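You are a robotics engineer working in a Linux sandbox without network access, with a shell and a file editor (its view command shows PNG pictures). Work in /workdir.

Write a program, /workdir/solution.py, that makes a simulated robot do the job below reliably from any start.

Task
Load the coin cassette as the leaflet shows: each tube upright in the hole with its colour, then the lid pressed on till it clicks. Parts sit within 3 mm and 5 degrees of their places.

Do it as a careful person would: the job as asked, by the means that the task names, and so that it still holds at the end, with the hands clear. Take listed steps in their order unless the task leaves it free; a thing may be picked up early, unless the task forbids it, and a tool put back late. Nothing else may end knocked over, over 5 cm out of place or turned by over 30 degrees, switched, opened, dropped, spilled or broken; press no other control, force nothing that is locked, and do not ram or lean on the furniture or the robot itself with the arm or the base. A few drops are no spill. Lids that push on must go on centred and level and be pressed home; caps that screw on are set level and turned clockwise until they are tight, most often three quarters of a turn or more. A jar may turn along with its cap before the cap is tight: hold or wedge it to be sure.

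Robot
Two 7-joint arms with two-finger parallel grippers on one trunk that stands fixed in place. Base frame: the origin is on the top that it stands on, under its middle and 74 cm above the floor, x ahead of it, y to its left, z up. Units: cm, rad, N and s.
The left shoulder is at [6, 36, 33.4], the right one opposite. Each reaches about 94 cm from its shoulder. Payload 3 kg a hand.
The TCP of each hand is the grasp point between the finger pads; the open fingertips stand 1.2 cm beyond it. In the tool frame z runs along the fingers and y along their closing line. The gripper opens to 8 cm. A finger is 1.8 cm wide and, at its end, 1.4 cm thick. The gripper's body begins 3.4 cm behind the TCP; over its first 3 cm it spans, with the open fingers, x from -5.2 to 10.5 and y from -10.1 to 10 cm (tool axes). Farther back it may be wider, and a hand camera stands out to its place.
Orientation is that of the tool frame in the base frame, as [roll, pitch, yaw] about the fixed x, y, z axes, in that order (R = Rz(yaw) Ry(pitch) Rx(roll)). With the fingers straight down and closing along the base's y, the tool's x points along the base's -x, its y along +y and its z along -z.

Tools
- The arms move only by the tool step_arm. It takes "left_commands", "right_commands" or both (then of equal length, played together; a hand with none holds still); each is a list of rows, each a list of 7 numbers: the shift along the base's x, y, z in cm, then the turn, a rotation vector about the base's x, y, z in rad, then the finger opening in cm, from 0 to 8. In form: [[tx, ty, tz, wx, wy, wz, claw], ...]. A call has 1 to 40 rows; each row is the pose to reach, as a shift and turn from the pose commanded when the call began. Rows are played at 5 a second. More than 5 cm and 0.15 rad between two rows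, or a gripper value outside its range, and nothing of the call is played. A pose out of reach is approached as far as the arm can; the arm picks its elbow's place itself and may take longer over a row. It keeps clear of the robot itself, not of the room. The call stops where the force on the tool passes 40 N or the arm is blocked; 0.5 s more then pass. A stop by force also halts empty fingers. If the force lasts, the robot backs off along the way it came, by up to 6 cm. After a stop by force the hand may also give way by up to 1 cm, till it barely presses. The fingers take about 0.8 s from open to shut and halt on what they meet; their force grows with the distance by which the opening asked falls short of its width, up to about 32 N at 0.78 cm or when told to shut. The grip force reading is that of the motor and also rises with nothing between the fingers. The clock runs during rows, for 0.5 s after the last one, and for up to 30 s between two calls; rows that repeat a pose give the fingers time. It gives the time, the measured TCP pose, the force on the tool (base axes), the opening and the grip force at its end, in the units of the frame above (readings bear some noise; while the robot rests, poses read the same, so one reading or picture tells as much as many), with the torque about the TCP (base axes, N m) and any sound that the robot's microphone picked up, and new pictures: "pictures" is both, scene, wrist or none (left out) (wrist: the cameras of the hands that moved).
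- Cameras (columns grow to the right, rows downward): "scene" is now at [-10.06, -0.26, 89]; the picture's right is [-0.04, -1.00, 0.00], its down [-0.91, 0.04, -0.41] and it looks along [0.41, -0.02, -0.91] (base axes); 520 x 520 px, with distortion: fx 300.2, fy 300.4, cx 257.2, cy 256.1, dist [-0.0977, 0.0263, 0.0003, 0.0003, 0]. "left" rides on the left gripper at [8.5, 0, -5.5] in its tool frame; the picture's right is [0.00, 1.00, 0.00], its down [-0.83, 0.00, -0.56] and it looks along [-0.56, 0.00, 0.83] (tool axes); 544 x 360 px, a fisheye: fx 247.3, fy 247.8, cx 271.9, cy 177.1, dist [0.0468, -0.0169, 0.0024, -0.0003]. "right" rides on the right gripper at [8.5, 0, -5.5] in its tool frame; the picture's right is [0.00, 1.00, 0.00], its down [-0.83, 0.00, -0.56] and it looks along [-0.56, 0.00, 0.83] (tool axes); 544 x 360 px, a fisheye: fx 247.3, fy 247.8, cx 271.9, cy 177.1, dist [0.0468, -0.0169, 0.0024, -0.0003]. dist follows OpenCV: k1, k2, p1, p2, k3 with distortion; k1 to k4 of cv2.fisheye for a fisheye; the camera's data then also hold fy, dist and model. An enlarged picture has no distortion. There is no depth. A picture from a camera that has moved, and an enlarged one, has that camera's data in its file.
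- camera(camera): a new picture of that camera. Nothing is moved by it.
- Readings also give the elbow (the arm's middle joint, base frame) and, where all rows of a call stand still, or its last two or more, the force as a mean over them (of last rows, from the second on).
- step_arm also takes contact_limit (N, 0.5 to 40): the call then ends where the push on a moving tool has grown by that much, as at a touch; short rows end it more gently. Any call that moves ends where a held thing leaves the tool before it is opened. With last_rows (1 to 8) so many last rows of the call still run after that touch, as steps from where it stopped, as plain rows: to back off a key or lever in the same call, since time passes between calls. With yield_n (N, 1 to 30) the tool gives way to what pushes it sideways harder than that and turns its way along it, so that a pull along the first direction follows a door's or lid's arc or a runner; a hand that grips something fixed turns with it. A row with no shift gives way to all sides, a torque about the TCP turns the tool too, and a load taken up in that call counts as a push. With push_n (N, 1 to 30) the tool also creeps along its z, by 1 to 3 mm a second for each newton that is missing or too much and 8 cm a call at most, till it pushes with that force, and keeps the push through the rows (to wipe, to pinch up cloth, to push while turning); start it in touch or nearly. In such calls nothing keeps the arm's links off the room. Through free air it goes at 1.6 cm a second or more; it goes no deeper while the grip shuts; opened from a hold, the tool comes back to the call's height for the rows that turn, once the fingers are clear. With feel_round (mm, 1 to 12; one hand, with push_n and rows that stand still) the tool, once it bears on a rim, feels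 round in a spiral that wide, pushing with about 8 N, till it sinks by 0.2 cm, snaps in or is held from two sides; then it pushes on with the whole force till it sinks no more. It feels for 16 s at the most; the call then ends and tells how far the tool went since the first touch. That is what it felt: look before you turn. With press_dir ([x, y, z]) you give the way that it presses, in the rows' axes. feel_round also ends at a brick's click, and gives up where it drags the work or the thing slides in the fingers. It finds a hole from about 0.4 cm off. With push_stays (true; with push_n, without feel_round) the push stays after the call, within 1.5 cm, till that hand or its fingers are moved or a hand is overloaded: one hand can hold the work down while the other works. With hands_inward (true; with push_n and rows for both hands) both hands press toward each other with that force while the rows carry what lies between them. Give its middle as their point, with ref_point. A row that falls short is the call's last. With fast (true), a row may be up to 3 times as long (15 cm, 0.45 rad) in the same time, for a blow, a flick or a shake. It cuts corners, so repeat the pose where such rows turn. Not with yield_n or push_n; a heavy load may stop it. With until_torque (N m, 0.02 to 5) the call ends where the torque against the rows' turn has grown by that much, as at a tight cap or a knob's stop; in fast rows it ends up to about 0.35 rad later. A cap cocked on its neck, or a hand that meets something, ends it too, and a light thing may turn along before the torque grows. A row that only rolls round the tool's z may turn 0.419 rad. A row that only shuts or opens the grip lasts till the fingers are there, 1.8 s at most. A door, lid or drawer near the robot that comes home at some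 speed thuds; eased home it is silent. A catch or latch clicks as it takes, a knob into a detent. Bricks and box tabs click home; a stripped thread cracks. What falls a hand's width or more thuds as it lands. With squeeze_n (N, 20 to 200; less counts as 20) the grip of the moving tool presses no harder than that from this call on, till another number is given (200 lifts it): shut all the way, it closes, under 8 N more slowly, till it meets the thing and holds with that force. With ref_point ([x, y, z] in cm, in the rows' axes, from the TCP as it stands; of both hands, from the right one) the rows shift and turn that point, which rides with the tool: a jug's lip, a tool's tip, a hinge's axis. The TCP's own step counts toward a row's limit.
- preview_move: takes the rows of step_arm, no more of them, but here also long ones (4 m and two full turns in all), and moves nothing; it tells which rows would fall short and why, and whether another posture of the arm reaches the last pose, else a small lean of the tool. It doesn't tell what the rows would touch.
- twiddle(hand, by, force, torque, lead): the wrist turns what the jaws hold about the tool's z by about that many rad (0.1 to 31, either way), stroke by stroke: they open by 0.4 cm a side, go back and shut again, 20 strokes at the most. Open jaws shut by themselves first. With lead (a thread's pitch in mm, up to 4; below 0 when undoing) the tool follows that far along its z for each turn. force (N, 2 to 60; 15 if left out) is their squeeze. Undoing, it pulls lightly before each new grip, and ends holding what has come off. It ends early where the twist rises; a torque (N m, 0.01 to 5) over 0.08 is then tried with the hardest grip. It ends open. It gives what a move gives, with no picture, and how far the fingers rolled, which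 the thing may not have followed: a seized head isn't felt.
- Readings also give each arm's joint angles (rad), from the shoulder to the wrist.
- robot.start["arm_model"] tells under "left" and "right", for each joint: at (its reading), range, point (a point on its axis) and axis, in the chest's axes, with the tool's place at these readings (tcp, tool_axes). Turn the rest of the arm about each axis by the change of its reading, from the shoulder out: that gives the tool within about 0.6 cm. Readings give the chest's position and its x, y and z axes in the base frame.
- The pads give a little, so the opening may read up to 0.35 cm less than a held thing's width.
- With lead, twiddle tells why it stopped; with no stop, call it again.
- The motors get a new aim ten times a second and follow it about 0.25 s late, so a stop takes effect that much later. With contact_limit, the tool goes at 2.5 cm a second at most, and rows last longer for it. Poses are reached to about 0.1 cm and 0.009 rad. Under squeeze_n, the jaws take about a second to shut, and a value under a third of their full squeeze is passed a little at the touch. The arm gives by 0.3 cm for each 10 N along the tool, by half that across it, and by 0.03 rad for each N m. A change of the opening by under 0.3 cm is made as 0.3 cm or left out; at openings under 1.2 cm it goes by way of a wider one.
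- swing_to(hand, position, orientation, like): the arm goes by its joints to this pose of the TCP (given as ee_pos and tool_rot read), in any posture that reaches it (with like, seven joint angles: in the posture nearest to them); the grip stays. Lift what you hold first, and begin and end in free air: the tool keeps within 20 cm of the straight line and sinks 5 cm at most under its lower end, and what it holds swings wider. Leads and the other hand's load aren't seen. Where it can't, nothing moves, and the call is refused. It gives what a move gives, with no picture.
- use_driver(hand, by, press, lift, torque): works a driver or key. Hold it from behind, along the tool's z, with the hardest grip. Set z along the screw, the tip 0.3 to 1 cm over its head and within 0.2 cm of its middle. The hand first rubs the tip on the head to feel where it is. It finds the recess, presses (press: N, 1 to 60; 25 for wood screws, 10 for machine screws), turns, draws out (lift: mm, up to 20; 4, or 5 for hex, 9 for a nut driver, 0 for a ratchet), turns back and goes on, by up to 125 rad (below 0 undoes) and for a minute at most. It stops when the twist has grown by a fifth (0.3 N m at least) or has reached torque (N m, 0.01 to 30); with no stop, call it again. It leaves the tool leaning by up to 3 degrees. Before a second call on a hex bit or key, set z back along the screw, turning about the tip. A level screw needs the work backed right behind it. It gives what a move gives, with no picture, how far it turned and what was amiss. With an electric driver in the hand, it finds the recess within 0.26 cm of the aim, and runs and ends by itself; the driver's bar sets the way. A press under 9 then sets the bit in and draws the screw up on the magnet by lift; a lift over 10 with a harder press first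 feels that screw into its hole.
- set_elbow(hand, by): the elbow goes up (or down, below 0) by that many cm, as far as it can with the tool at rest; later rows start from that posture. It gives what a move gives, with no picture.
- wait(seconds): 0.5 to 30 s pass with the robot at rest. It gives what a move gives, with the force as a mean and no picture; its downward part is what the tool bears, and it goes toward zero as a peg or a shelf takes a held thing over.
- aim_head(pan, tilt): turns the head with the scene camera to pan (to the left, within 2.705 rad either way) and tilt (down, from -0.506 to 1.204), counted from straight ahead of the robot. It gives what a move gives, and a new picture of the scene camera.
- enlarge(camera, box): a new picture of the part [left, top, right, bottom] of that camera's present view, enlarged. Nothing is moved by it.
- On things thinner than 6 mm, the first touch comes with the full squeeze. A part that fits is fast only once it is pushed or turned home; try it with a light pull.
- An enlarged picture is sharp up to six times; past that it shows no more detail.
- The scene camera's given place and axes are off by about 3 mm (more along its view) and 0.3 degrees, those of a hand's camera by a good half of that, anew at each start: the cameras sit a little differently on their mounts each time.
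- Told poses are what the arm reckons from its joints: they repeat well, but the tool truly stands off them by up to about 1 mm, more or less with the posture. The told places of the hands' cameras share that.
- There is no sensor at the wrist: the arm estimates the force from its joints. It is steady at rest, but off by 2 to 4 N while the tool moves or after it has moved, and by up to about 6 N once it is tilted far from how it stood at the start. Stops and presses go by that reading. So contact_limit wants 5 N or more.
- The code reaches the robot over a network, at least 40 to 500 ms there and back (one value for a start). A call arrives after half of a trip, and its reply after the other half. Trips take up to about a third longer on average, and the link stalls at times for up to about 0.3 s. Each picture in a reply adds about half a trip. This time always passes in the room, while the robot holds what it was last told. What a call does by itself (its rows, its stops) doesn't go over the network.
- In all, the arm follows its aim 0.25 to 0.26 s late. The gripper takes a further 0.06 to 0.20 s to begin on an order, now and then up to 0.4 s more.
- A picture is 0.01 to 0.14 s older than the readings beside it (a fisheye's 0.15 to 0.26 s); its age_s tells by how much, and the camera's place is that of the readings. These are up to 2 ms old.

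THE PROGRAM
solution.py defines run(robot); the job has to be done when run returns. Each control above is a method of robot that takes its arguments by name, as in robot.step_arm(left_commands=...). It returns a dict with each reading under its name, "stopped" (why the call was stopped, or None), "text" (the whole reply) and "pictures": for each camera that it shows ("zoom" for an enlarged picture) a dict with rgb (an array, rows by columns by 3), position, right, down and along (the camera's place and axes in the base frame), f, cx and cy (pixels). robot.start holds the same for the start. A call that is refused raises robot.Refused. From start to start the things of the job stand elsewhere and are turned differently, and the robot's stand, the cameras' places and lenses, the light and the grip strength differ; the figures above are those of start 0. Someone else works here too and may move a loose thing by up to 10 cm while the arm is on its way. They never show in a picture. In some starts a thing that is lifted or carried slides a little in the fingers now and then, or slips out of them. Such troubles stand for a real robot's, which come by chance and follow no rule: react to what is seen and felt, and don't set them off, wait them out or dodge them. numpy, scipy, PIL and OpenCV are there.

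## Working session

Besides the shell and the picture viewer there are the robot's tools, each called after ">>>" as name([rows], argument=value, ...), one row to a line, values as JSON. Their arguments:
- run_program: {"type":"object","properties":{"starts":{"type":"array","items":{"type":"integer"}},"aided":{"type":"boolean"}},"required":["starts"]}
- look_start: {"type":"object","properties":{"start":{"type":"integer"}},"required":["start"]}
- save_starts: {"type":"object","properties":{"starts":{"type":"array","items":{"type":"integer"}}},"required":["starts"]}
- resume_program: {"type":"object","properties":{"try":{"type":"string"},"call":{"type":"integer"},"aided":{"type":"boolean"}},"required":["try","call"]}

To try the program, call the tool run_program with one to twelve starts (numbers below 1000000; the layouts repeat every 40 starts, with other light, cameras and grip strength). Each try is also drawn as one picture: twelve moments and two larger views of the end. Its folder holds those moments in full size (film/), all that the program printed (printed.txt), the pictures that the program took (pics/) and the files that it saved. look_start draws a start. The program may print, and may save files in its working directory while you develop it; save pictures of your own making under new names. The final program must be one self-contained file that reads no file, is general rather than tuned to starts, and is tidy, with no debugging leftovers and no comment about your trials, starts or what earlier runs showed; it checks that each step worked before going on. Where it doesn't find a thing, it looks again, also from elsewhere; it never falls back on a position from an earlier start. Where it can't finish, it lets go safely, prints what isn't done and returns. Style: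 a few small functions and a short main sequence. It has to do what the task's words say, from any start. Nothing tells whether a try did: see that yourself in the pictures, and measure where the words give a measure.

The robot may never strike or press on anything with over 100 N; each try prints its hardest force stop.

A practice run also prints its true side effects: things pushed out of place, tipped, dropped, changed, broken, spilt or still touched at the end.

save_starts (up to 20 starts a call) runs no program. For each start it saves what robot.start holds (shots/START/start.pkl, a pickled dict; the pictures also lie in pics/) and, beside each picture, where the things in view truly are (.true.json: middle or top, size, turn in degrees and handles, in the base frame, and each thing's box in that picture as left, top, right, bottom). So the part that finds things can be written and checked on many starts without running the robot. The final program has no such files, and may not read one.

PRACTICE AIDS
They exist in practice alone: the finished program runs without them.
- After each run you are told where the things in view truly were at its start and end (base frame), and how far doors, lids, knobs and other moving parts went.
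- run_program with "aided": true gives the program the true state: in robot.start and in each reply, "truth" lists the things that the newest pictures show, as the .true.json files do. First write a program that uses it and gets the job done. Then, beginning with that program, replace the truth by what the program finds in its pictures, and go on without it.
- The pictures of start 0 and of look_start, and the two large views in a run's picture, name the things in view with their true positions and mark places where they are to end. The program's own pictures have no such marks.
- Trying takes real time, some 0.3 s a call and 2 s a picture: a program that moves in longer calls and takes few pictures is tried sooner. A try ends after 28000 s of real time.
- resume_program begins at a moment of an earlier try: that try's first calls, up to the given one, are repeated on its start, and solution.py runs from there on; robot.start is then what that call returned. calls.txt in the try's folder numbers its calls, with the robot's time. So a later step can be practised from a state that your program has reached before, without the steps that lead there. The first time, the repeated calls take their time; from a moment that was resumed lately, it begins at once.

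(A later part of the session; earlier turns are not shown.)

View /workdir/v/m0.png

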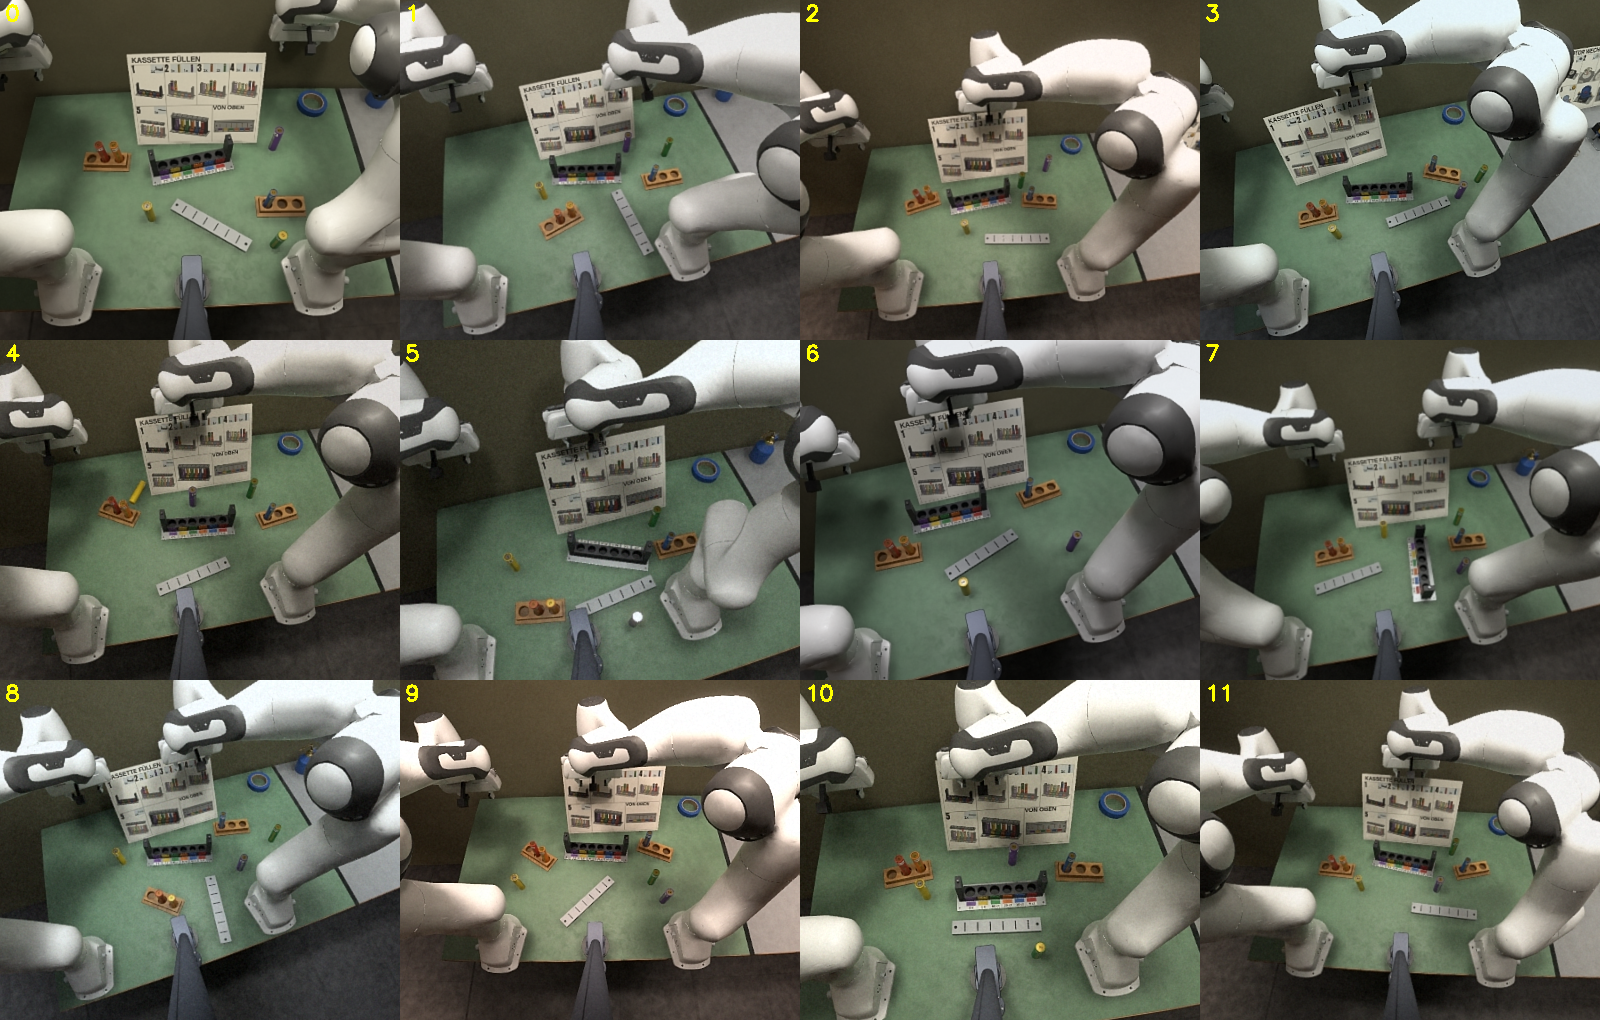

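View /workdir/v/m1.png

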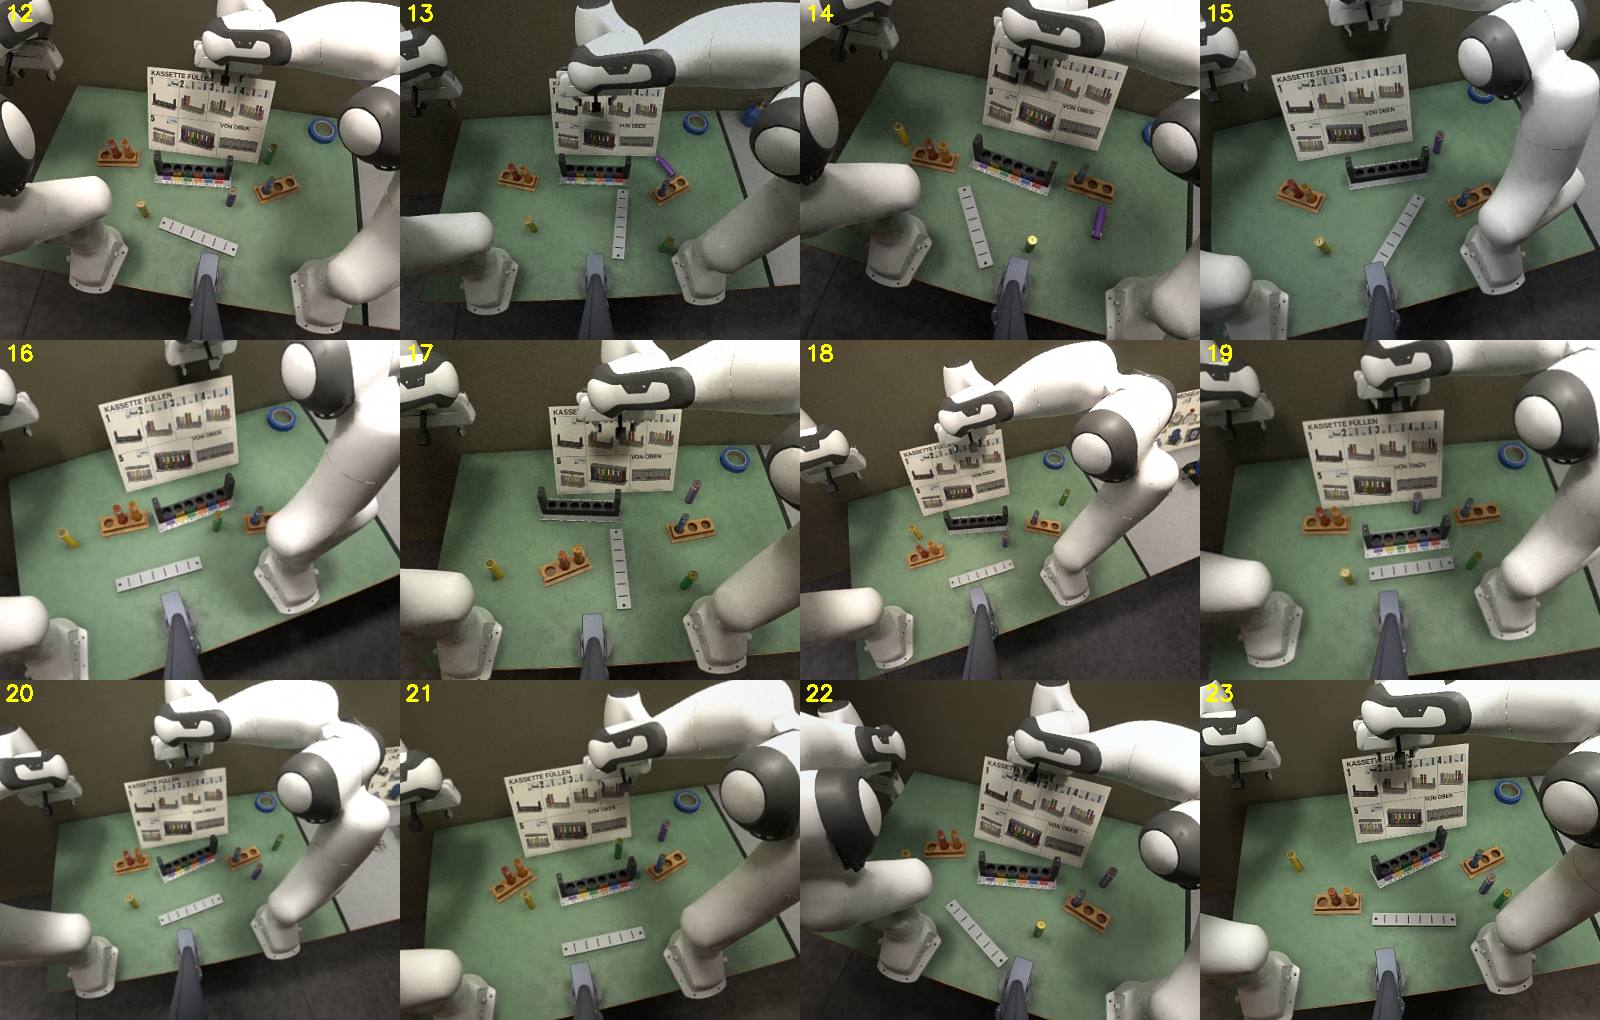

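View /workdir/v/m2.png

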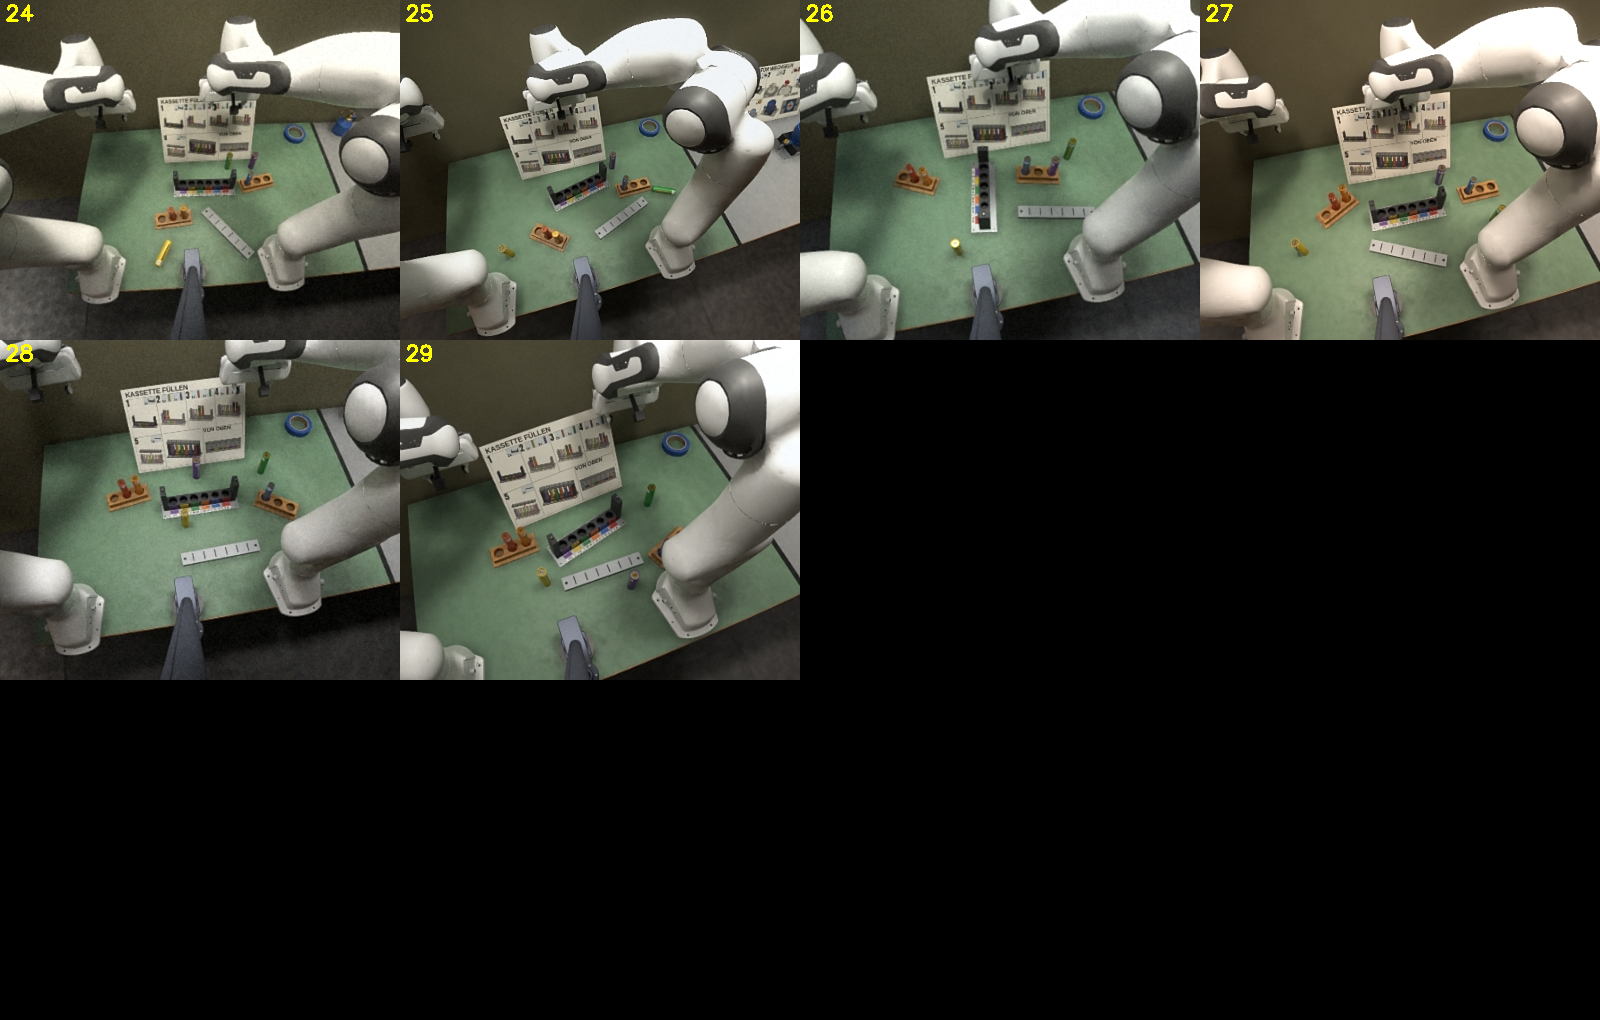

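```bash
cd /workdir; cat > solution.py <<'E'
import numpy as np, pickle
def run(robot):
    print(robot.start.keys())
    print(robot.start.get('truth'))
    for box in ([180,100,335,215],[183,110,260,165],[255,110,332,165],[183,155,260,210],[255,155,332,210],[200,175,300,265],[215,235,325,325],[130,180,210,250],[305,235,375,315]):
        r=robot.enlarge(camera='scene',box=box)
        p=r['pictures']['zoom']
        print({k:(v if k!='rgb' else v.shape) for k,v in p.items()}, r['text'])
E
```

```text
(no output)
```

>>> run_program(starts=[0], aided=true)

```text
start 0: the program ran to its end; ended at 2 s after 9 calls; force stops 0; side effects: none; picture: runs/004_start0/film.png
truly, at the start (base frame, cm): cassette frame middle [40.1, -1.0, 6.4], turned -79.0 degrees; two euro tube middle [46.9, -29.9, 5.3], turned 19.0 degrees; one euro tube middle [22.0, 12.2, 5.3], turned 63.0 degrees; fifty cent tube middle [12.0, -25.4, 5.3], turned 38.0 degrees; twenty cent tube middle [42.7, 23.2, 6.0], turned -66.0 degrees; ten cent tube middle [24.5, -24.4, 6.0], turned -101.0 degrees; five cent tube middle [43.0, 28.0, 6.0], turned -77.0 degrees; cassette lid middle [18.9, -6.2, 0.8], turned -123.0 degrees; masking tape middle [65.8, -48.0, 1.3], turned -90.0 degrees; tube stand middle [43.0, 28.0, 1.4], turned -94.0 degrees; leaflet middle [58.9, -3.5, 13.3], turned -91.0 degrees; oil can middle [66.8, -72.0, 9.3], turned -70.0 degrees
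truly, at the end (base frame, cm): cassette frame middle [40.1, -1.0, 6.4], turned -79.0 degrees; two euro tube middle [46.9, -29.9, 5.3], turned 19.0 degrees; one euro tube middle [22.0, 12.2, 5.3], turned 63.0 degrees; fifty cent tube middle [12.0, -25.4, 5.3], turned 38.0 degrees; twenty cent tube middle [42.7, 23.2, 6.0], turned -66.0 degrees; ten cent tube middle [24.5, -24.4, 6.0], turned -101.0 degrees; five cent tube middle [43.0, 28.0, 6.0], turned -77.0 degrees; cassette lid middle [18.9, -6.2, 0.8], turned -123.0 degrees; masking tape middle [65.8, -48.0, 1.3], turned -90.0 degrees; tube stand middle [43.0, 28.0, 1.4], turned -94.0 degrees; leaflet middle [58.9, -3.5, 13.3], turned -91.0 degrees; oil can middle [66.8, -72.0, 9.3], turned -70.0 degrees
0.035, 'rgb': (520, 520, 3)} 3.25 times; it has an f, cx and cy of its own
{'position': array([-10.06,  -0.26,  89.  ]), 'right': array([-0.043 , -0.9991,  0.    ]), 'down': array([-0.9123,  0.0393, -0.4076]), 'along': array([ 0.4073, -0.0175, -0.9131]), 'f': 1969.7, 'cx': 501.0, 'cy': 1054.6, 'age_s': 0.028, 'rgb': (520, 520, 3)} 6.56 times; it has an f, cx and cy of its own
{'position': array([-10.06,  -0.26,  89.  ]), 'right': array([-0.043 , -0.9991,  0.    ]), 'down': array([-0.9123,  0.0393, -0.4076]), 'along': array([ 0.4073, -0.0175, -0.9131]), 'f': 1971.9, 'cx': 14.6, 'cy': 1055.2, 'age_s': 0.022, 'rgb': (520, 520, 3)} 6.57 times; it has an f, cx and cy of its own
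{'position': array([-10.06,  -0.26,  89.  ]), 'right': array([-0.043 , -0.9991,  0.    ]), 'down': array([-0.9123,  0.0393, -0.4076]), 'along': array([ 0.4073, -0.0175, -0.9131]), 'f': 1994.5, 'cx': 501.4, 'cy': 754.9, 'age_s': 0.015, 'rgb': (520, 520, 3)} 6.64 times; it has an f, cx and cy of its own
{'position': array([-10.06,  -0.26,  89.  ]), 'right': array([-0.043 , -0.9991,  0.    ]), 'down': array([-0.9123,  0.0393, -0.4076]), 'along': array([ 0.4073, -0.0175, -0.9131]), 'f': 1994.5, 'cx': 14.8, 'cy': 754.6, 'age_s': 0.032, 'rgb': (520, 520, 3)} 6.64 times; it has an f, cx and cy of its own
{'position': array([-10.06,  -0.26,  89.  ]), 'right': array([-0.043 , -0.9991,  0.    ]), 'down': array([-0.9123,  0.0393, -0.4076]), 'along': array([ 0.4073, -0.0175, -0.9131]), 'f': 1545.0, 'cx': 297.5, 'cy': 447.7, 'age_s': 0.025, 'rgb': (520, 520, 3)} 5.15 times; it has an f, cx and cy of its own
{'position': array([-10.06,  -0.26,  89.  ]), 'right': array([-0.043 , -0.9991,  0.    ]), 'down': array([-0.9123,  0.0393, -0.4076]), 'along': array([ 0.4073, -0.0175, -0.9131]), 'f': 1407.6, 'cx': 199.2, 'cy': 146.6, 'age_s': 0.018, 'rgb': (520, 520, 3)} 4.69 times; it has an f, cx and cy of its own
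{'position': array([-10.06,  -0.26,  89.  ]), 'right': array([-0.043 , -0.9991,  0.    ]), 'down': array([-0.9123,  0.0393, -0.4076]), 'along': array([ 0.4073, -0.0175, -0.9131]), 'f': 1882.4, 'cx': 816.7, 'cy': 523.3, 'age_s': 0.045, 'rgb': (520, 520, 3)} 6.27 times; it has an f, cx and cy of its own
{'position': array([-10.06,  -0.26,  89.  ]), 'right': array([-0.043 , -0.9991,  0.    ]), 'down': array([-0.9123,  0.0393, -0.4076]), 'along': array([ 0.4073, -0.0175, -0.9131]), 'f': 1919.7, 'cx': -277.0, 'cy': 137.0, 'age_s': 0.038, 'rgb': (520, 520, 3)} 6.39 times; it has an f, cx and cy of its own
```

```bash
cd /workdir; ls runs/004_start0 runs/004_start0/pics; cat runs/004_start0/calls.txt; head -c 3000 runs/004_start0/printed.txt; cat > tile.py <<'E'
import sys,cv2,numpy as np
def tile(files,out,cols=3,scale=1.0):
    ims=[cv2.imread(f) if isinstance(f,str) else f for f in files]
    h=max(i.shape[0] for i in ims); w=max(i.shape[1] for i in ims)
    rows=(len(ims)+cols-1)//cols
    M=np.zeros((rows*h,cols*w,3),np.uint8)
    for k,i in enumerate(ims):
        M[k//cols*h:k//cols*h+i.shape[0],k%cols*w:k%cols*w+i.shape[1]]=i
        if isinstance(files[k],str): cv2.putText(M,files[k].split('/')[-1][:-4],(k%cols*w+3,k//cols*h+12),0,0.4,(0,255,255),1)
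    if scale!=1: M=cv2.resize(M,None,fx=scale,fy=scale,interpolation=cv2.INTER_AREA if scale<1 else cv2.INTER_CUBIC)
    cv2.imwrite(out,M)
if __name__=='__main__':
    tile(sys.argv[4:],sys.argv[1],int(sys.argv[2]),float(sys.argv[3]))
E
python3 tile.py v/a.png 3 1 runs/004_start0/pics/*zoom*.png
```

```text
runs/004_start0:
calls.txt
film
film.png
pics
printed.txt
solution.py

runs/004_start0/pics:
000_left.json
000_left.png
000_right.json
000_right.png
000_scene.json
000_scene.png
001_zoom.json
001_zoom.png
002_zoom.json
002_zoom.png
003_zoom.json
003_zoom.png
004_zoom.json
004_zoom.png
005_zoom.json
005_zoom.png
006_zoom.json
006_zoom.png
007_zoom.json
007_zoom.png
008_zoom.json
008_zoom.png
009_zoom.json
009_zoom.png
1 0.1 s enlarge
2 0.2 s enlarge
3 0.4 s enlarge
4 0.6 s enlarge
5 0.7 s enlarge
6 0.9 s enlarge
7 1.0 s enlarge
8 1.2 s enlarge
9 1.4 s enlarge
dict_keys(['stopped', 'text', 't', 'left_ee_pos', 'left_tool_rot', 'left_force', 'left_torque', 'left_width', 'left_grip_force', 'left_joint angles', 'left_elbow', 'right_ee_pos', 'right_tool_rot', 'right_force', 'right_torque', 'right_width', 'right_grip_force', 'right_joint angles', 'right_elbow', 'chest position', 'chest axes', 'head pan, tilt', 'truth', 'pictures', 'arm_model'])
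[{'name': 'cassette frame', 'centre': [40.1, -1.0, 6.4], 'size': [28.0, 8.8, 12.8], 'yaw': -79.0, 'tilt': 0, 'foot_top_z': [0.0, 12.9]}, {'name': 'two euro tube', 'centre': [46.9, -29.9, 5.3], 'size': [2.9, 2.9, 10.5], 'yaw': 19.0, 'tilt': 0, 'foot_top_z': [0.0, 10.5]}, {'name': 'one euro tube', 'centre': [22.0, 12.2, 5.3], 'size': [2.7, 2.7, 10.5], 'yaw': 63.0, 'tilt': 0, 'foot_top_z': [0.0, 10.5]}, {'name': 'fifty cent tube', 'centre': [12.0, -25.4, 5.3], 'size': [2.8, 2.8, 10.5], 'yaw': 38.0, 'tilt': 0, 'foot_top_z': [0.0, 10.5]}, {'name': 'twenty cent tube', 'centre': [42.7, 23.2, 6.0], 'size': [2.6, 2.6, 10.5], 'yaw': -66.0, 'tilt': 0, 'foot_top_z': [0.7, 11.2]}, {'name': 'ten cent tube', 'centre': [24.5, -24.4, 6.0], 'size': [2.3, 2.3, 10.5], 'yaw': -101.0, 'tilt': 0, 'foot_top_z': [0.7, 11.2]}, {'name': 'five cent tube', 'centre': [43.0, 28.0, 6.0], 'size': [2.5, 2.5, 10.5], 'yaw': -77.0, 'tilt': 0, 'foot_top_z': [0.7, 11.2]}, {'name': 'cassette lid', 'centre': [18.9, -6.2, 0.8], 'size': [26.8, 4.2, 1.6], 'yaw': -123.0, 'tilt': 0, 'foot_top_z': [0.0, 1.6]}, {'name': 'masking tape', 'centre': [65.8, -48.0, 1.3], 'size': [11.2, 11.2, 2.5], 'yaw': -90.0, 'tilt': 0, 'foot_top_z': [0.0, 2.5]}, {'name': 'tube stand', 'centre': [43.0, 28.0, 1.4], 'size': [16.0, 7.2, 2.7], 'yaw': -94.0, 'tilt': 0, 'foot_top_z': [0.0, 2.7]}, {'name': 'leaflet', 'centre': [58.9, -3.5, 13.3], 'size': [42.0, 19.3, 26.5], 'yaw': -91.0, 'tilt': 0, 'foot_top_z': [0.0, 26.5]}, {'name': 'oil can', 'centre': [66.8, -72.0, 9.3], 'size': [18.6, 7.8, 18.6], 'yaw': -70.0, 'tilt': 0, 'foot_top_z': [0.0, 18.6], 'handles': [[69.9, -80.6, 6.0]]}]
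{'position': array([-10.06,  -0.26,  89.  ]), 'right': array([-0.043 , -0.9991,  0.    ]), 'down': array([-0.9123,  0.0393, -0.4076]), 'along': array([ 0.4073, -0.0175, -0.9131]), 'f': 974.9, 'cx': 259.0, 'cy': 588.4, 'age_s': 0.035, 'rgb': (520, 520, 3)} 3.25 times; it has an f, cx and cy of its own
{'position': array([-10.06,  -0.26,  89.  ]), 'right': array([-0.043 , -0.9991,  0.    ]), 'down': array([-0.9123,  0.0393, -0.4076]), 'along': array([ 0.4073, -0.0175, -0.9131]), 'f': 1969.7, 'cx': 501.0, 'cy': 1054.6, 'age_s': 0.028, 'rgb': (520, 520, 3)} 6.56 times; it has an f, cx and cy of its own
{'position': array([-10.06,  -0.26,  89.  ]), 'right': array([-0.043 , -0.9991,  0.    ]), 'down': array([-0.9123,  0.0393, -0.4076]), 'along': array([ 0.4073, -0.0175, -0.9131]), 'f': 1971.9, 'cx': 14.6, 'cy': 1055.2, 'age_s': 0.022, 'rgb': (520, 520, 3)} 6.57 times; it has an f, cx and cy of its own
{'position': array([-10.06,  -0.26,  89.  ]), 'right': array([-0.0
```

View /workdir/v/a.png

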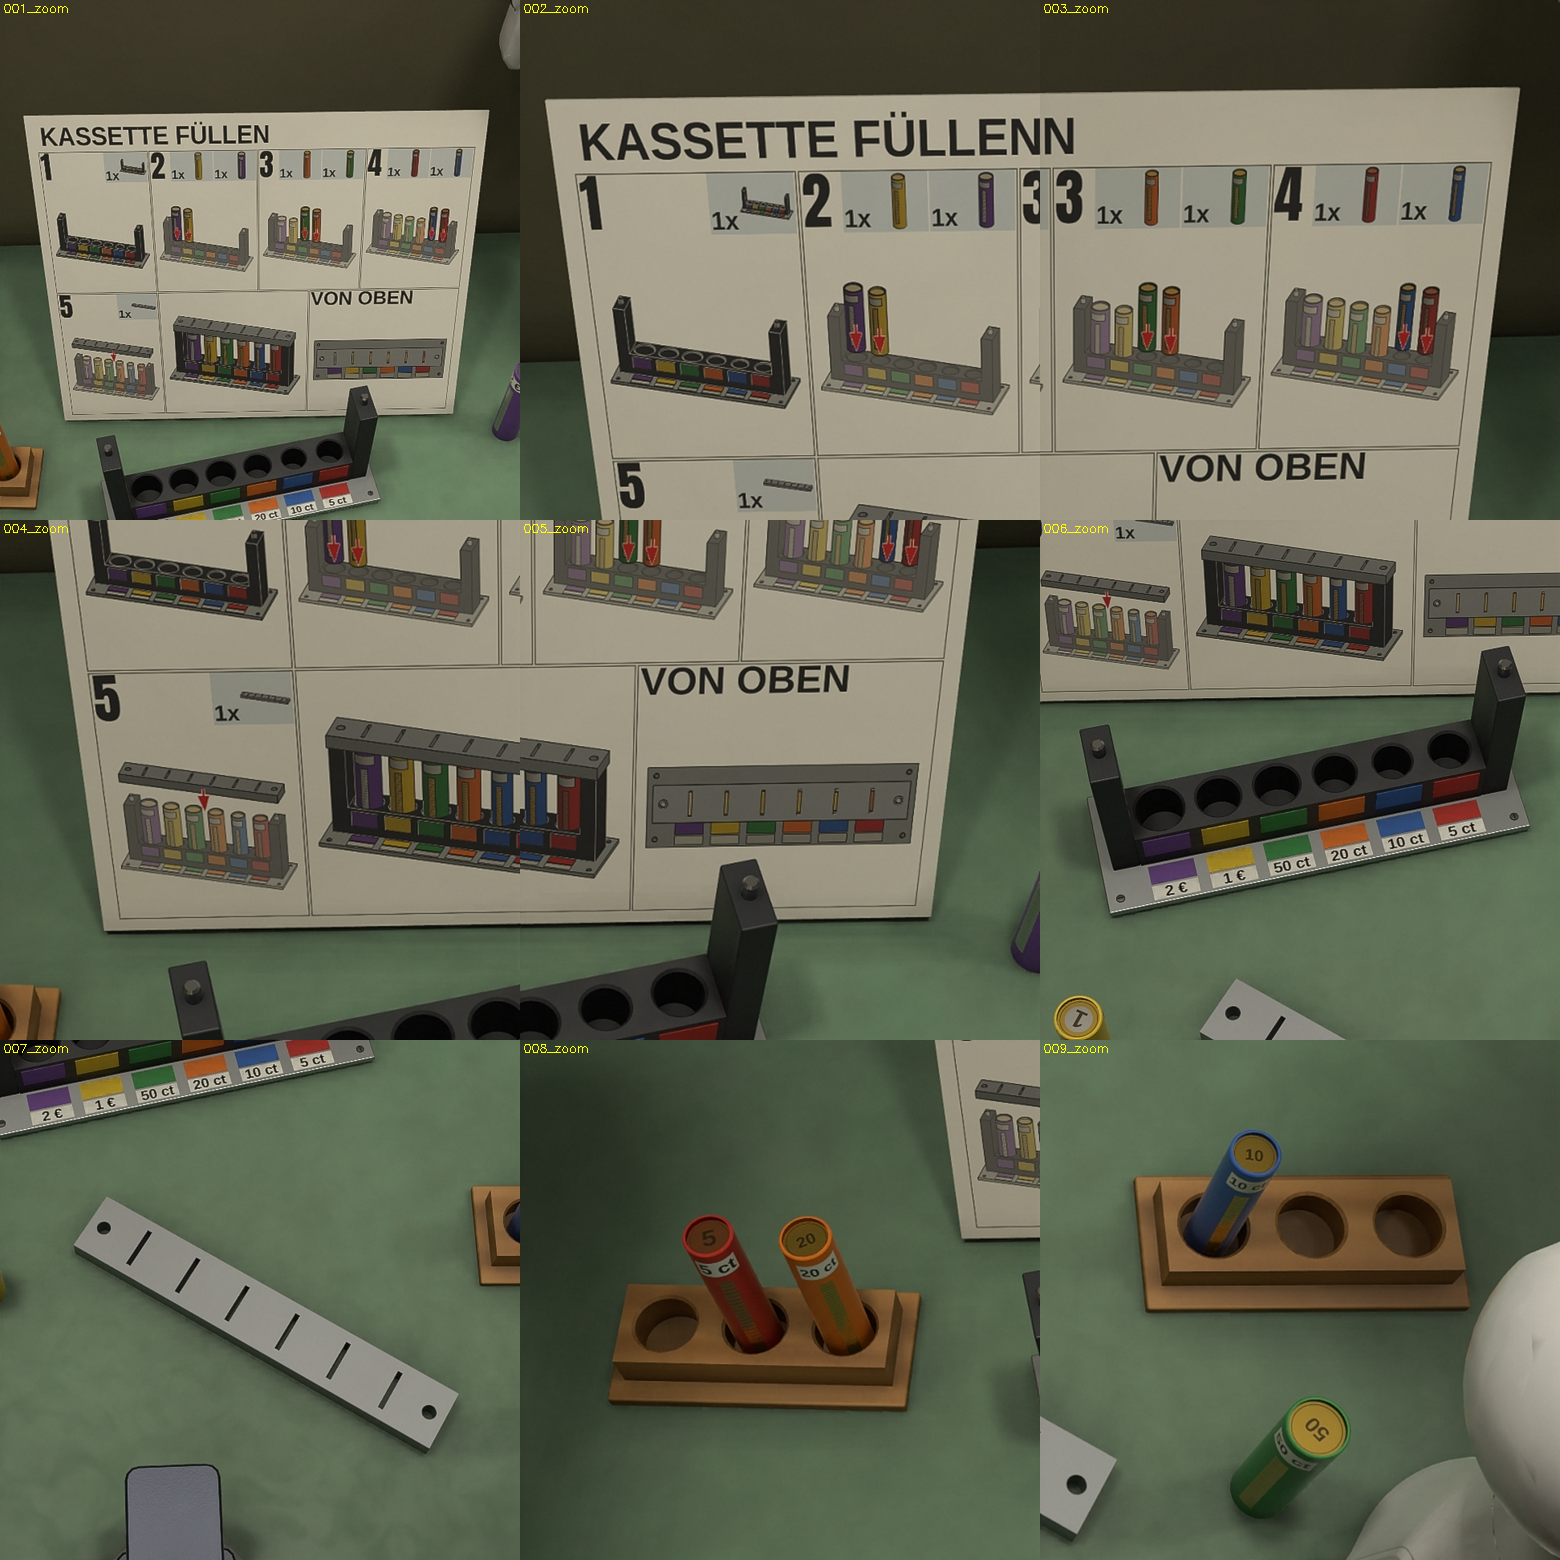

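```bash
cd /workdir
cat > base.py <<'E'
import numpy as np, pickle, json, cv2
from scipy.spatial.transform import Rotation as Rot
def down(yaw):
    """tool x points along yaw"""
    c,s=np.cos(yaw),np.sin(yaw)
    return np.array([[c,s,0],[s,-c,0],[0,0,-1.]])
class Rig:
    def __init__(s,robot):
        s.r=robot; s.st=dict(robot.start); s.claw={h:8.0 for h in('left','right')}
    def pose(s,h):
        return np.array(s.st[h+'_ee_pos'],float),Rot.from_euler('xyz',s.st[h+'_tool_rot']).as_matrix()
    def call(s,name,**k):
        r=getattr(s.r,name)(**k)
        s.st.update({a:b for a,b in r.items() if a not in('pictures',)})
        return r
    def rows(s,h,p,R,claw=None,step=4.,turn=.12,w=None):
        p0,R0=s.pose(h)
        d=np.array(p)-p0
        if w is None: w=Rot.from_matrix(R@R0.T).as_rotvec()
        n=int(max(1,np.ceil(np.linalg.norm(d)/step),np.ceil(np.linalg.norm(w)/turn)))
        if claw is not None: s.claw[h]=claw
        return [[*(d*k/n),*(w*k/n),s.claw[h]] for k in range(1,n+1)]
    def go(s,h,p,R=None,claw=None,step=4.,turn=.12,hold=0,**k):
        if R is None: R=s.pose(h)[1]
        rows=s.rows(h,p,R,claw,step,turn); rows+=[rows[-1]]*hold
        r=s.call('step_arm',**{h+'_commands':[[float(x) for x in r] for r in rows]},**k)
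        q,Q=s.pose(h)
        print(h,'go',np.round(p,2),'err',np.round(q-p,2),np.round(Rot.from_matrix(Q@R.T).as_rotvec(),3),'F',r[h+'_force'],'T',r[h+'_torque'],'w',r[h+'_width'],r[h+'_grip_force'],'q',r[h+'_joint angles'],r['stopped'])
        return r
E
cat > exp1.py <<'E'
def run(robot):
    g=Rig(robot)
    g.go('right',[69,-36,36]); 
    r=g.go('right',[45,-36,36]); print(r['text'])
    a=np.radians(-79)
    R=down(a)
    print(robot.preview_move(right_commands=[[*(np.array([40,-1,26])-g.pose('right')[0]),0,0,float(np.radians(101)),8]]))
    print(robot.preview_move(right_commands=[[*(np.array([12,-25.4,10])-g.pose('right')[0]),0,0,0,8]])['text'])
    print(robot.preview_move(left_commands=[[*(np.array([12,-25.4,10])-g.pose('left')[0]),0,0,0,8]])['text'])
    g.go('right',[40,-5,34],down(np.pi))
    g.go('right',[38,-1,20],down(np.radians(191)),pictures='both')
    robot.enlarge(camera='right',box=[120,60,420,260])
    robot.enlarge(camera='right',box=[140,100,280,200])
    robot.enlarge(camera='right',box=[260,100,400,200])
    g.go('right',[40,-1,22],R,pictures='both')
    robot.enlarge(camera='right',box=[170,0,370,300])
    robot.enlarge(camera='right',box=[220,100,320,200])
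    robot.enlarge(camera='right',box=[220,220,320,320])
    robot.enlarge(camera='scene',box=[200,130,320,250])
    g.go('right',[18.9,-6.2,22],down(np.radians(-123)))
    g.go('right',[18.9,-6.2,14],pictures='both')
    robot.enlarge(camera='right',box=[170,0,370,300])
    g.go('right',[18.9,-6.2,22])
    g.go('left',[35,40,30])
    g.go('left',[22,12.2,25],down(np.radians(90)))
    g.go('left',[22,12.2,17],pictures='both')
    robot.enlarge(camera='left',box=[210,60,330,220])
E
cat base.py exp1.py > solution.py
```

```text
(no output)
```

>>> run_program(starts=[0], aided=true)

```text
start 0: the program ran to its end; ended at 24 s after 23 calls; force stops 0; side effects: none; picture: runs/005_start0/film.png
truly, at the start (base frame, cm): cassette frame middle [40.1, -1.0, 6.4], turned -79.0 degrees; two euro tube middle [46.9, -29.9, 5.3], turned 19.0 degrees; one euro tube middle [22.0, 12.2, 5.3], turned 63.0 degrees; fifty cent tube middle [12.0, -25.4, 5.3], turned 38.0 degrees; twenty cent tube middle [42.7, 23.2, 6.0], turned -66.0 degrees; ten cent tube middle [24.5, -24.4, 6.0], turned -101.0 degrees; five cent tube middle [43.0, 28.0, 6.0], turned -77.0 degrees; cassette lid middle [18.9, -6.2, 0.8], turned -123.0 degrees; masking tape middle [65.8, -48.0, 1.3], turned -90.0 degrees; tube stand middle [43.0, 28.0, 1.4], turned -94.0 degrees; leaflet middle [58.9, -3.5, 13.3], turned -91.0 degrees; oil can middle [66.8, -72.0, 9.3], turned -70.0 degrees
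truly, at the end (base frame, cm): cassette frame middle [40.1, -1.0, 6.4], turned -79.0 degrees; two euro tube middle [46.9, -29.9, 5.3], turned 19.0 degrees; one euro tube middle [22.0, 12.2, 5.3], turned 63.0 degrees; fifty cent tube middle [12.0, -25.4, 5.3], turned 38.0 degrees; twenty cent tube middle [42.7, 23.2, 6.0], turned -66.0 degrees; ten cent tube middle [24.5, -24.4, 6.0], turned -101.0 degrees; five cent tube middle [43.0, 28.0, 6.0], turned -77.0 degrees; cassette lid middle [18.9, -6.2, 0.8], turned -123.0 degrees; tube stand middle [43.0, 28.0, 1.4], turned -94.0 degrees; tube stand middle [24.4, -29.2, 1.4], turned -92.0 degrees; leaflet middle [58.9, -3.5, 13.3], turned -91.0 degrees
'foot_top_z': [0.0, 1.6]}, {'name': 'tube stand', 'centre': [43.0, 28.0, 1.4], 'size': [16.0, 7.2, 2.7], 'yaw': -94.0, 'tilt': 0, 'foot_top_z': [0.0, 2.7]}, {'name': 'tube stand', 'centre': [24.4, -29.2, 1.4], 'size': [16.0, 7.2, 2.7], 'yaw': -92.0, 'tilt': 0, 'foot_top_z': [0.0, 2.7]}, {'name': 'masking tape', 'centre': [65.8, -48.0, 1.3], 'size': [11.2, 11.2, 2.5], 'yaw': -90.0, 'tilt': 0, 'foot_top_z': [0.0, 2.5]}, {'name': 'leaflet', 'centre': [58.9, -3.5, 13.3], 'size': [42.0, 19.3, 26.5], 'yaw': -91.0, 'tilt': 0, 'foot_top_z': [0.0, 26.5]}], 'pictures': {}}
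right hand would fall short: row 1 (row 1: the arm would meet the robot's body; short by 22.1 cm and 0.0 rad; no clear posture reaches the last pose from here)
left hand would fall short: row 1 (row 1: the arm would meet the other arm; short by 5.8 cm and 0.0 rad; no clear posture reaches the last pose from here)
right go [40 -5 34] err [ 0.   -0.12  0.11] [-0.001 -0.     0.001] F [-1.0, -0.4, 0.4] T [-0.17, -0.08, 0.05] w 8.0 0.0 q [0.25, -0.302, 0.457, 2.342, 0.15, 1.077, 0.616] None
right go [38 -1 20] err [ 0.09 -0.01 -0.06] [-0.004  0.002 -0.001] F [-1.3, -1.6, 0.6] T [0.09, -0.15, 0.06] w 8.0 0.2 q [0.283, -0.01, 0.548, 2.461, 0.007, 0.693, 0.634] None
right go [40 -1 22] err [ 0.    0.05 -0.03] [-0.001 -0.001 -0.002] F [-0.8, -0.4, 0.3] T [-0.16, -0.18, 0.13] w 8.0 0.0 q [0.291, -0.016, 0.51, 2.403, 0.009, 0.754, -0.967] None
right go [18.9 -6.2 22. ] err [-0.06 -0.02 -0.04] [ 0.002  0.003 -0.   ] F [-0.7, -0.7, 1.4] T [0.0, -0.23, 0.17] w 8.0 0.0 q [0.565, -0.641, 0.682, 2.885, 0.529, 0.852, -0.22] None
right go [18.9 -6.2 14. ] err [-0.05  0.07  0.1 ] [-0.003  0.002  0.002] F [0.0, -0.5, 0.7] T [-0.13, 0.0, 0.17] w 8.0 0.0 q [0.49, -0.337, 0.812, 2.936, 0.531, 0.504, -0.197] None
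right go [18.9 -6.2 22. ] err [ 0.08  0.   -0.04] [ 0.005 -0.001 -0.   ] F [-1.9, -1.4, -0.6] T [-0.23, -0.18, 0.16] w 8.0 0.0 q [0.572, -0.634, 0.67, 2.885, 0.52, 0.848, -0.218] None
left go [35 40 30] err [-0.05  0.05 -0.04] [-0.001 -0.003 -0.   ] F [0.4, -0.5, 0.7] T [0.05, 0.04, 0.01] w 8.0 0.0 q [-0.122, -0.822, -0.017, 2.871, -0.014, 1.089, -0.127] None
left go [22.  12.2 25. ] err [-0.01 -0.08  0.03] [-0.    -0.002 -0.002] F [0.3, 0.8, 1.3] T [-0.02, 0.15, 0.12] w 8.0 0.0 q [0.794, -0.775, 0.215, 2.967, 0.185, 0.944, -0.731] None
left go [22.  12.2 17. ] err [ 0.06  0.15 -0.01] [0.003 0.003 0.002] F [-0.4, -0.5, -0.8] T [0.09, -0.1, 0.17] w 8.0 0.1 q [0.442, -0.616, 0.719, 3.033, 0.63, 0.703, -1.016] None
```

```bash
cd /workdir; ls runs/005_start0/pics/*.png | tr '\n' ' '; cut -c1-500 runs/005_start0/printed.txt | head -30; cd runs/005_start0/pics; python3 ../../../tile.py ../../../v/a.png 3 1 $(ls *.png | grep -v ^000 | grep -v scene) 
```

```text
runs/005_start0/pics/000_left.png runs/005_start0/pics/000_right.png runs/005_start0/pics/000_scene.png runs/005_start0/pics/008_right.png runs/005_start0/pics/008_scene.png runs/005_start0/pics/009_zoom.png runs/005_start0/pics/010_zoom.png runs/005_start0/pics/011_zoom.png runs/005_start0/pics/012_right.png runs/005_start0/pics/012_scene.png runs/005_start0/pics/013_zoom.png runs/005_start0/pics/014_zoom.png runs/005_start0/pics/015_zoom.png runs/005_start0/pics/016_zoom.png runs/005_start0/pics/018_right.png runs/005_start0/pics/018_scene.png runs/005_start0/pics/019_zoom.png runs/005_start0/pics/024_left.png runs/005_start0/pics/024_scene.png runs/005_start0/pics/025_zoom.png right go [ 69 -36  36] err [0.01 0.05 0.08] [-0.    -0.002  0.   ] F [-2.0, 0.1, -1.0] T [-0.26, -0.13, 0.08] w 8.0 0.0 q [0.012, 0.23, -0.012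, 1.691, 0.003, 1.218, -0.002] None
right go [ 45 -36  36] err [-0.03  0.01 -0.1 ] [-0.    -0.002  0.001] F [0.7, 1.1, 0.9] T [-0.28, -0.06, -0.01] w 8.0 0.2 q [0.01, -0.51, -0.01, 2.508, -0.005, 1.14, 0.005] None
t: 3.2
left_ee_pos: [48.23, 41.86, 35.25]
left_tool_rot: [3.141, 0.0, -3.141]
left_force: [0.5, -1.3, 0.3]
left_torque: [0.13, 0.04, 0.02]
left_width: 8.0
left_grip_force: 0.0
left_joint angles: [-0.119, -0.384, -0.017, 2.419, -0.007, 1.107, -0.133]
left_elbow: [1.8, 35.61, 65.79]
right_ee_pos: [44.97, -35.99, 35.9]
right_tool_rot: [-3.142, 0.004, 3.142]
right_force: [0.7, 1.1, 0.9]
right_torque: [-0.28, -0.06, -0.01]
right_width: 8.0
right_grip_force: 0.2
right_joint angles: [0.01, -0.51, -0.01, 2.508, -0.005, 1.14, 0.005]
right_elbow: [-2.22, -36.19, 65.0]
right joints allow a turn about the tool's z of: [2.967, -4.538]
chest position: [-0.01, 0.0, 33.4]
chest axes: [[1.0, -0.0001, 0.0], [0.0001, 1.0, 0.0], [0.0, 0.0, 1.0]]
head pan, tilt: [-0.044, 1.15]
{'stopped': None, 'text': 'every row is in reach', 'every row is in reach': '', 'truth': [{'name': 'cassette frame', 'centre': [40.1, -1.0, 6.4], 'size': [28.0, 8.8, 12.8], 'yaw': -79.0, 'tilt': 0, 'foot_top_z': [0.0, 12.9]}, {'name': 'two euro tube', 'centre': [46.9, -29.9, 5.3], 'size': [2.9, 2.9, 10.5], 'yaw': 19.0, 'tilt': 0, 'foot_top_z': [0.0, 10.5]}, {'name': 'one euro tube', 'centre': [22.0, 12.2, 5.3], 'size': [2.7, 2.7, 10.5], 'yaw': 63.0, 'tilt': 0, 'foot_top_z': [0.0, 10.5]}, {'name'
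right hand would fall short: row 1 (row 1: the arm would meet the robot's body; short by 22.1 cm and 0.0 rad; no clear posture reaches the last pose from here)
left hand would fall short: row 1 (row 1: the arm would meet the other arm; short by 5.8 cm and 0.0 rad; no clear posture reaches the last pose from here)
right go [40 -5 34] err [ 0.   -0.12  0.11] [-0.001 -0.     0.001] F [-1.0, -0.4, 0.4] T [-0.17, -0.08, 0.05] w 8.0 0.0 q [0.25, -0.302, 0.457, 2.342, 0.15, 1.077, 0.616] None
right go [38 -1 20] err [ 0.09 -0.01 -0.06] [-0.004  0.002 -0.001] F [-1.3, -1.6, 0.6] T [0.09, -0.15, 0.06] w 8.0 0.2 q [0.283, -0.01, 0.548, 2.461, 0.007, 0.693, 0.634] None
right go [40 -1 22] err [ 0.    0.05 -0.03] [-0.001 -0.001 -0.002] F [-0.8, -0.4, 0.3] T [-0.16, -0.18, 0.13] w 8.0 0.0 q [0.291, -0.016, 0.51, 2.403, 0.009, 0.754, -0.967] None
right go [18.9 -6.2 22. ] err [-0.06 -0.02 -0.04] [ 0.002  0.003 -0.   ] F [-0.7, -0.7, 1.4] T [0.0, -0.23, 0.17] w 8.0 0.0 q [0.565, -0.641, 0.682, 2.885, 0.529, 0.852, -0.22] None
```

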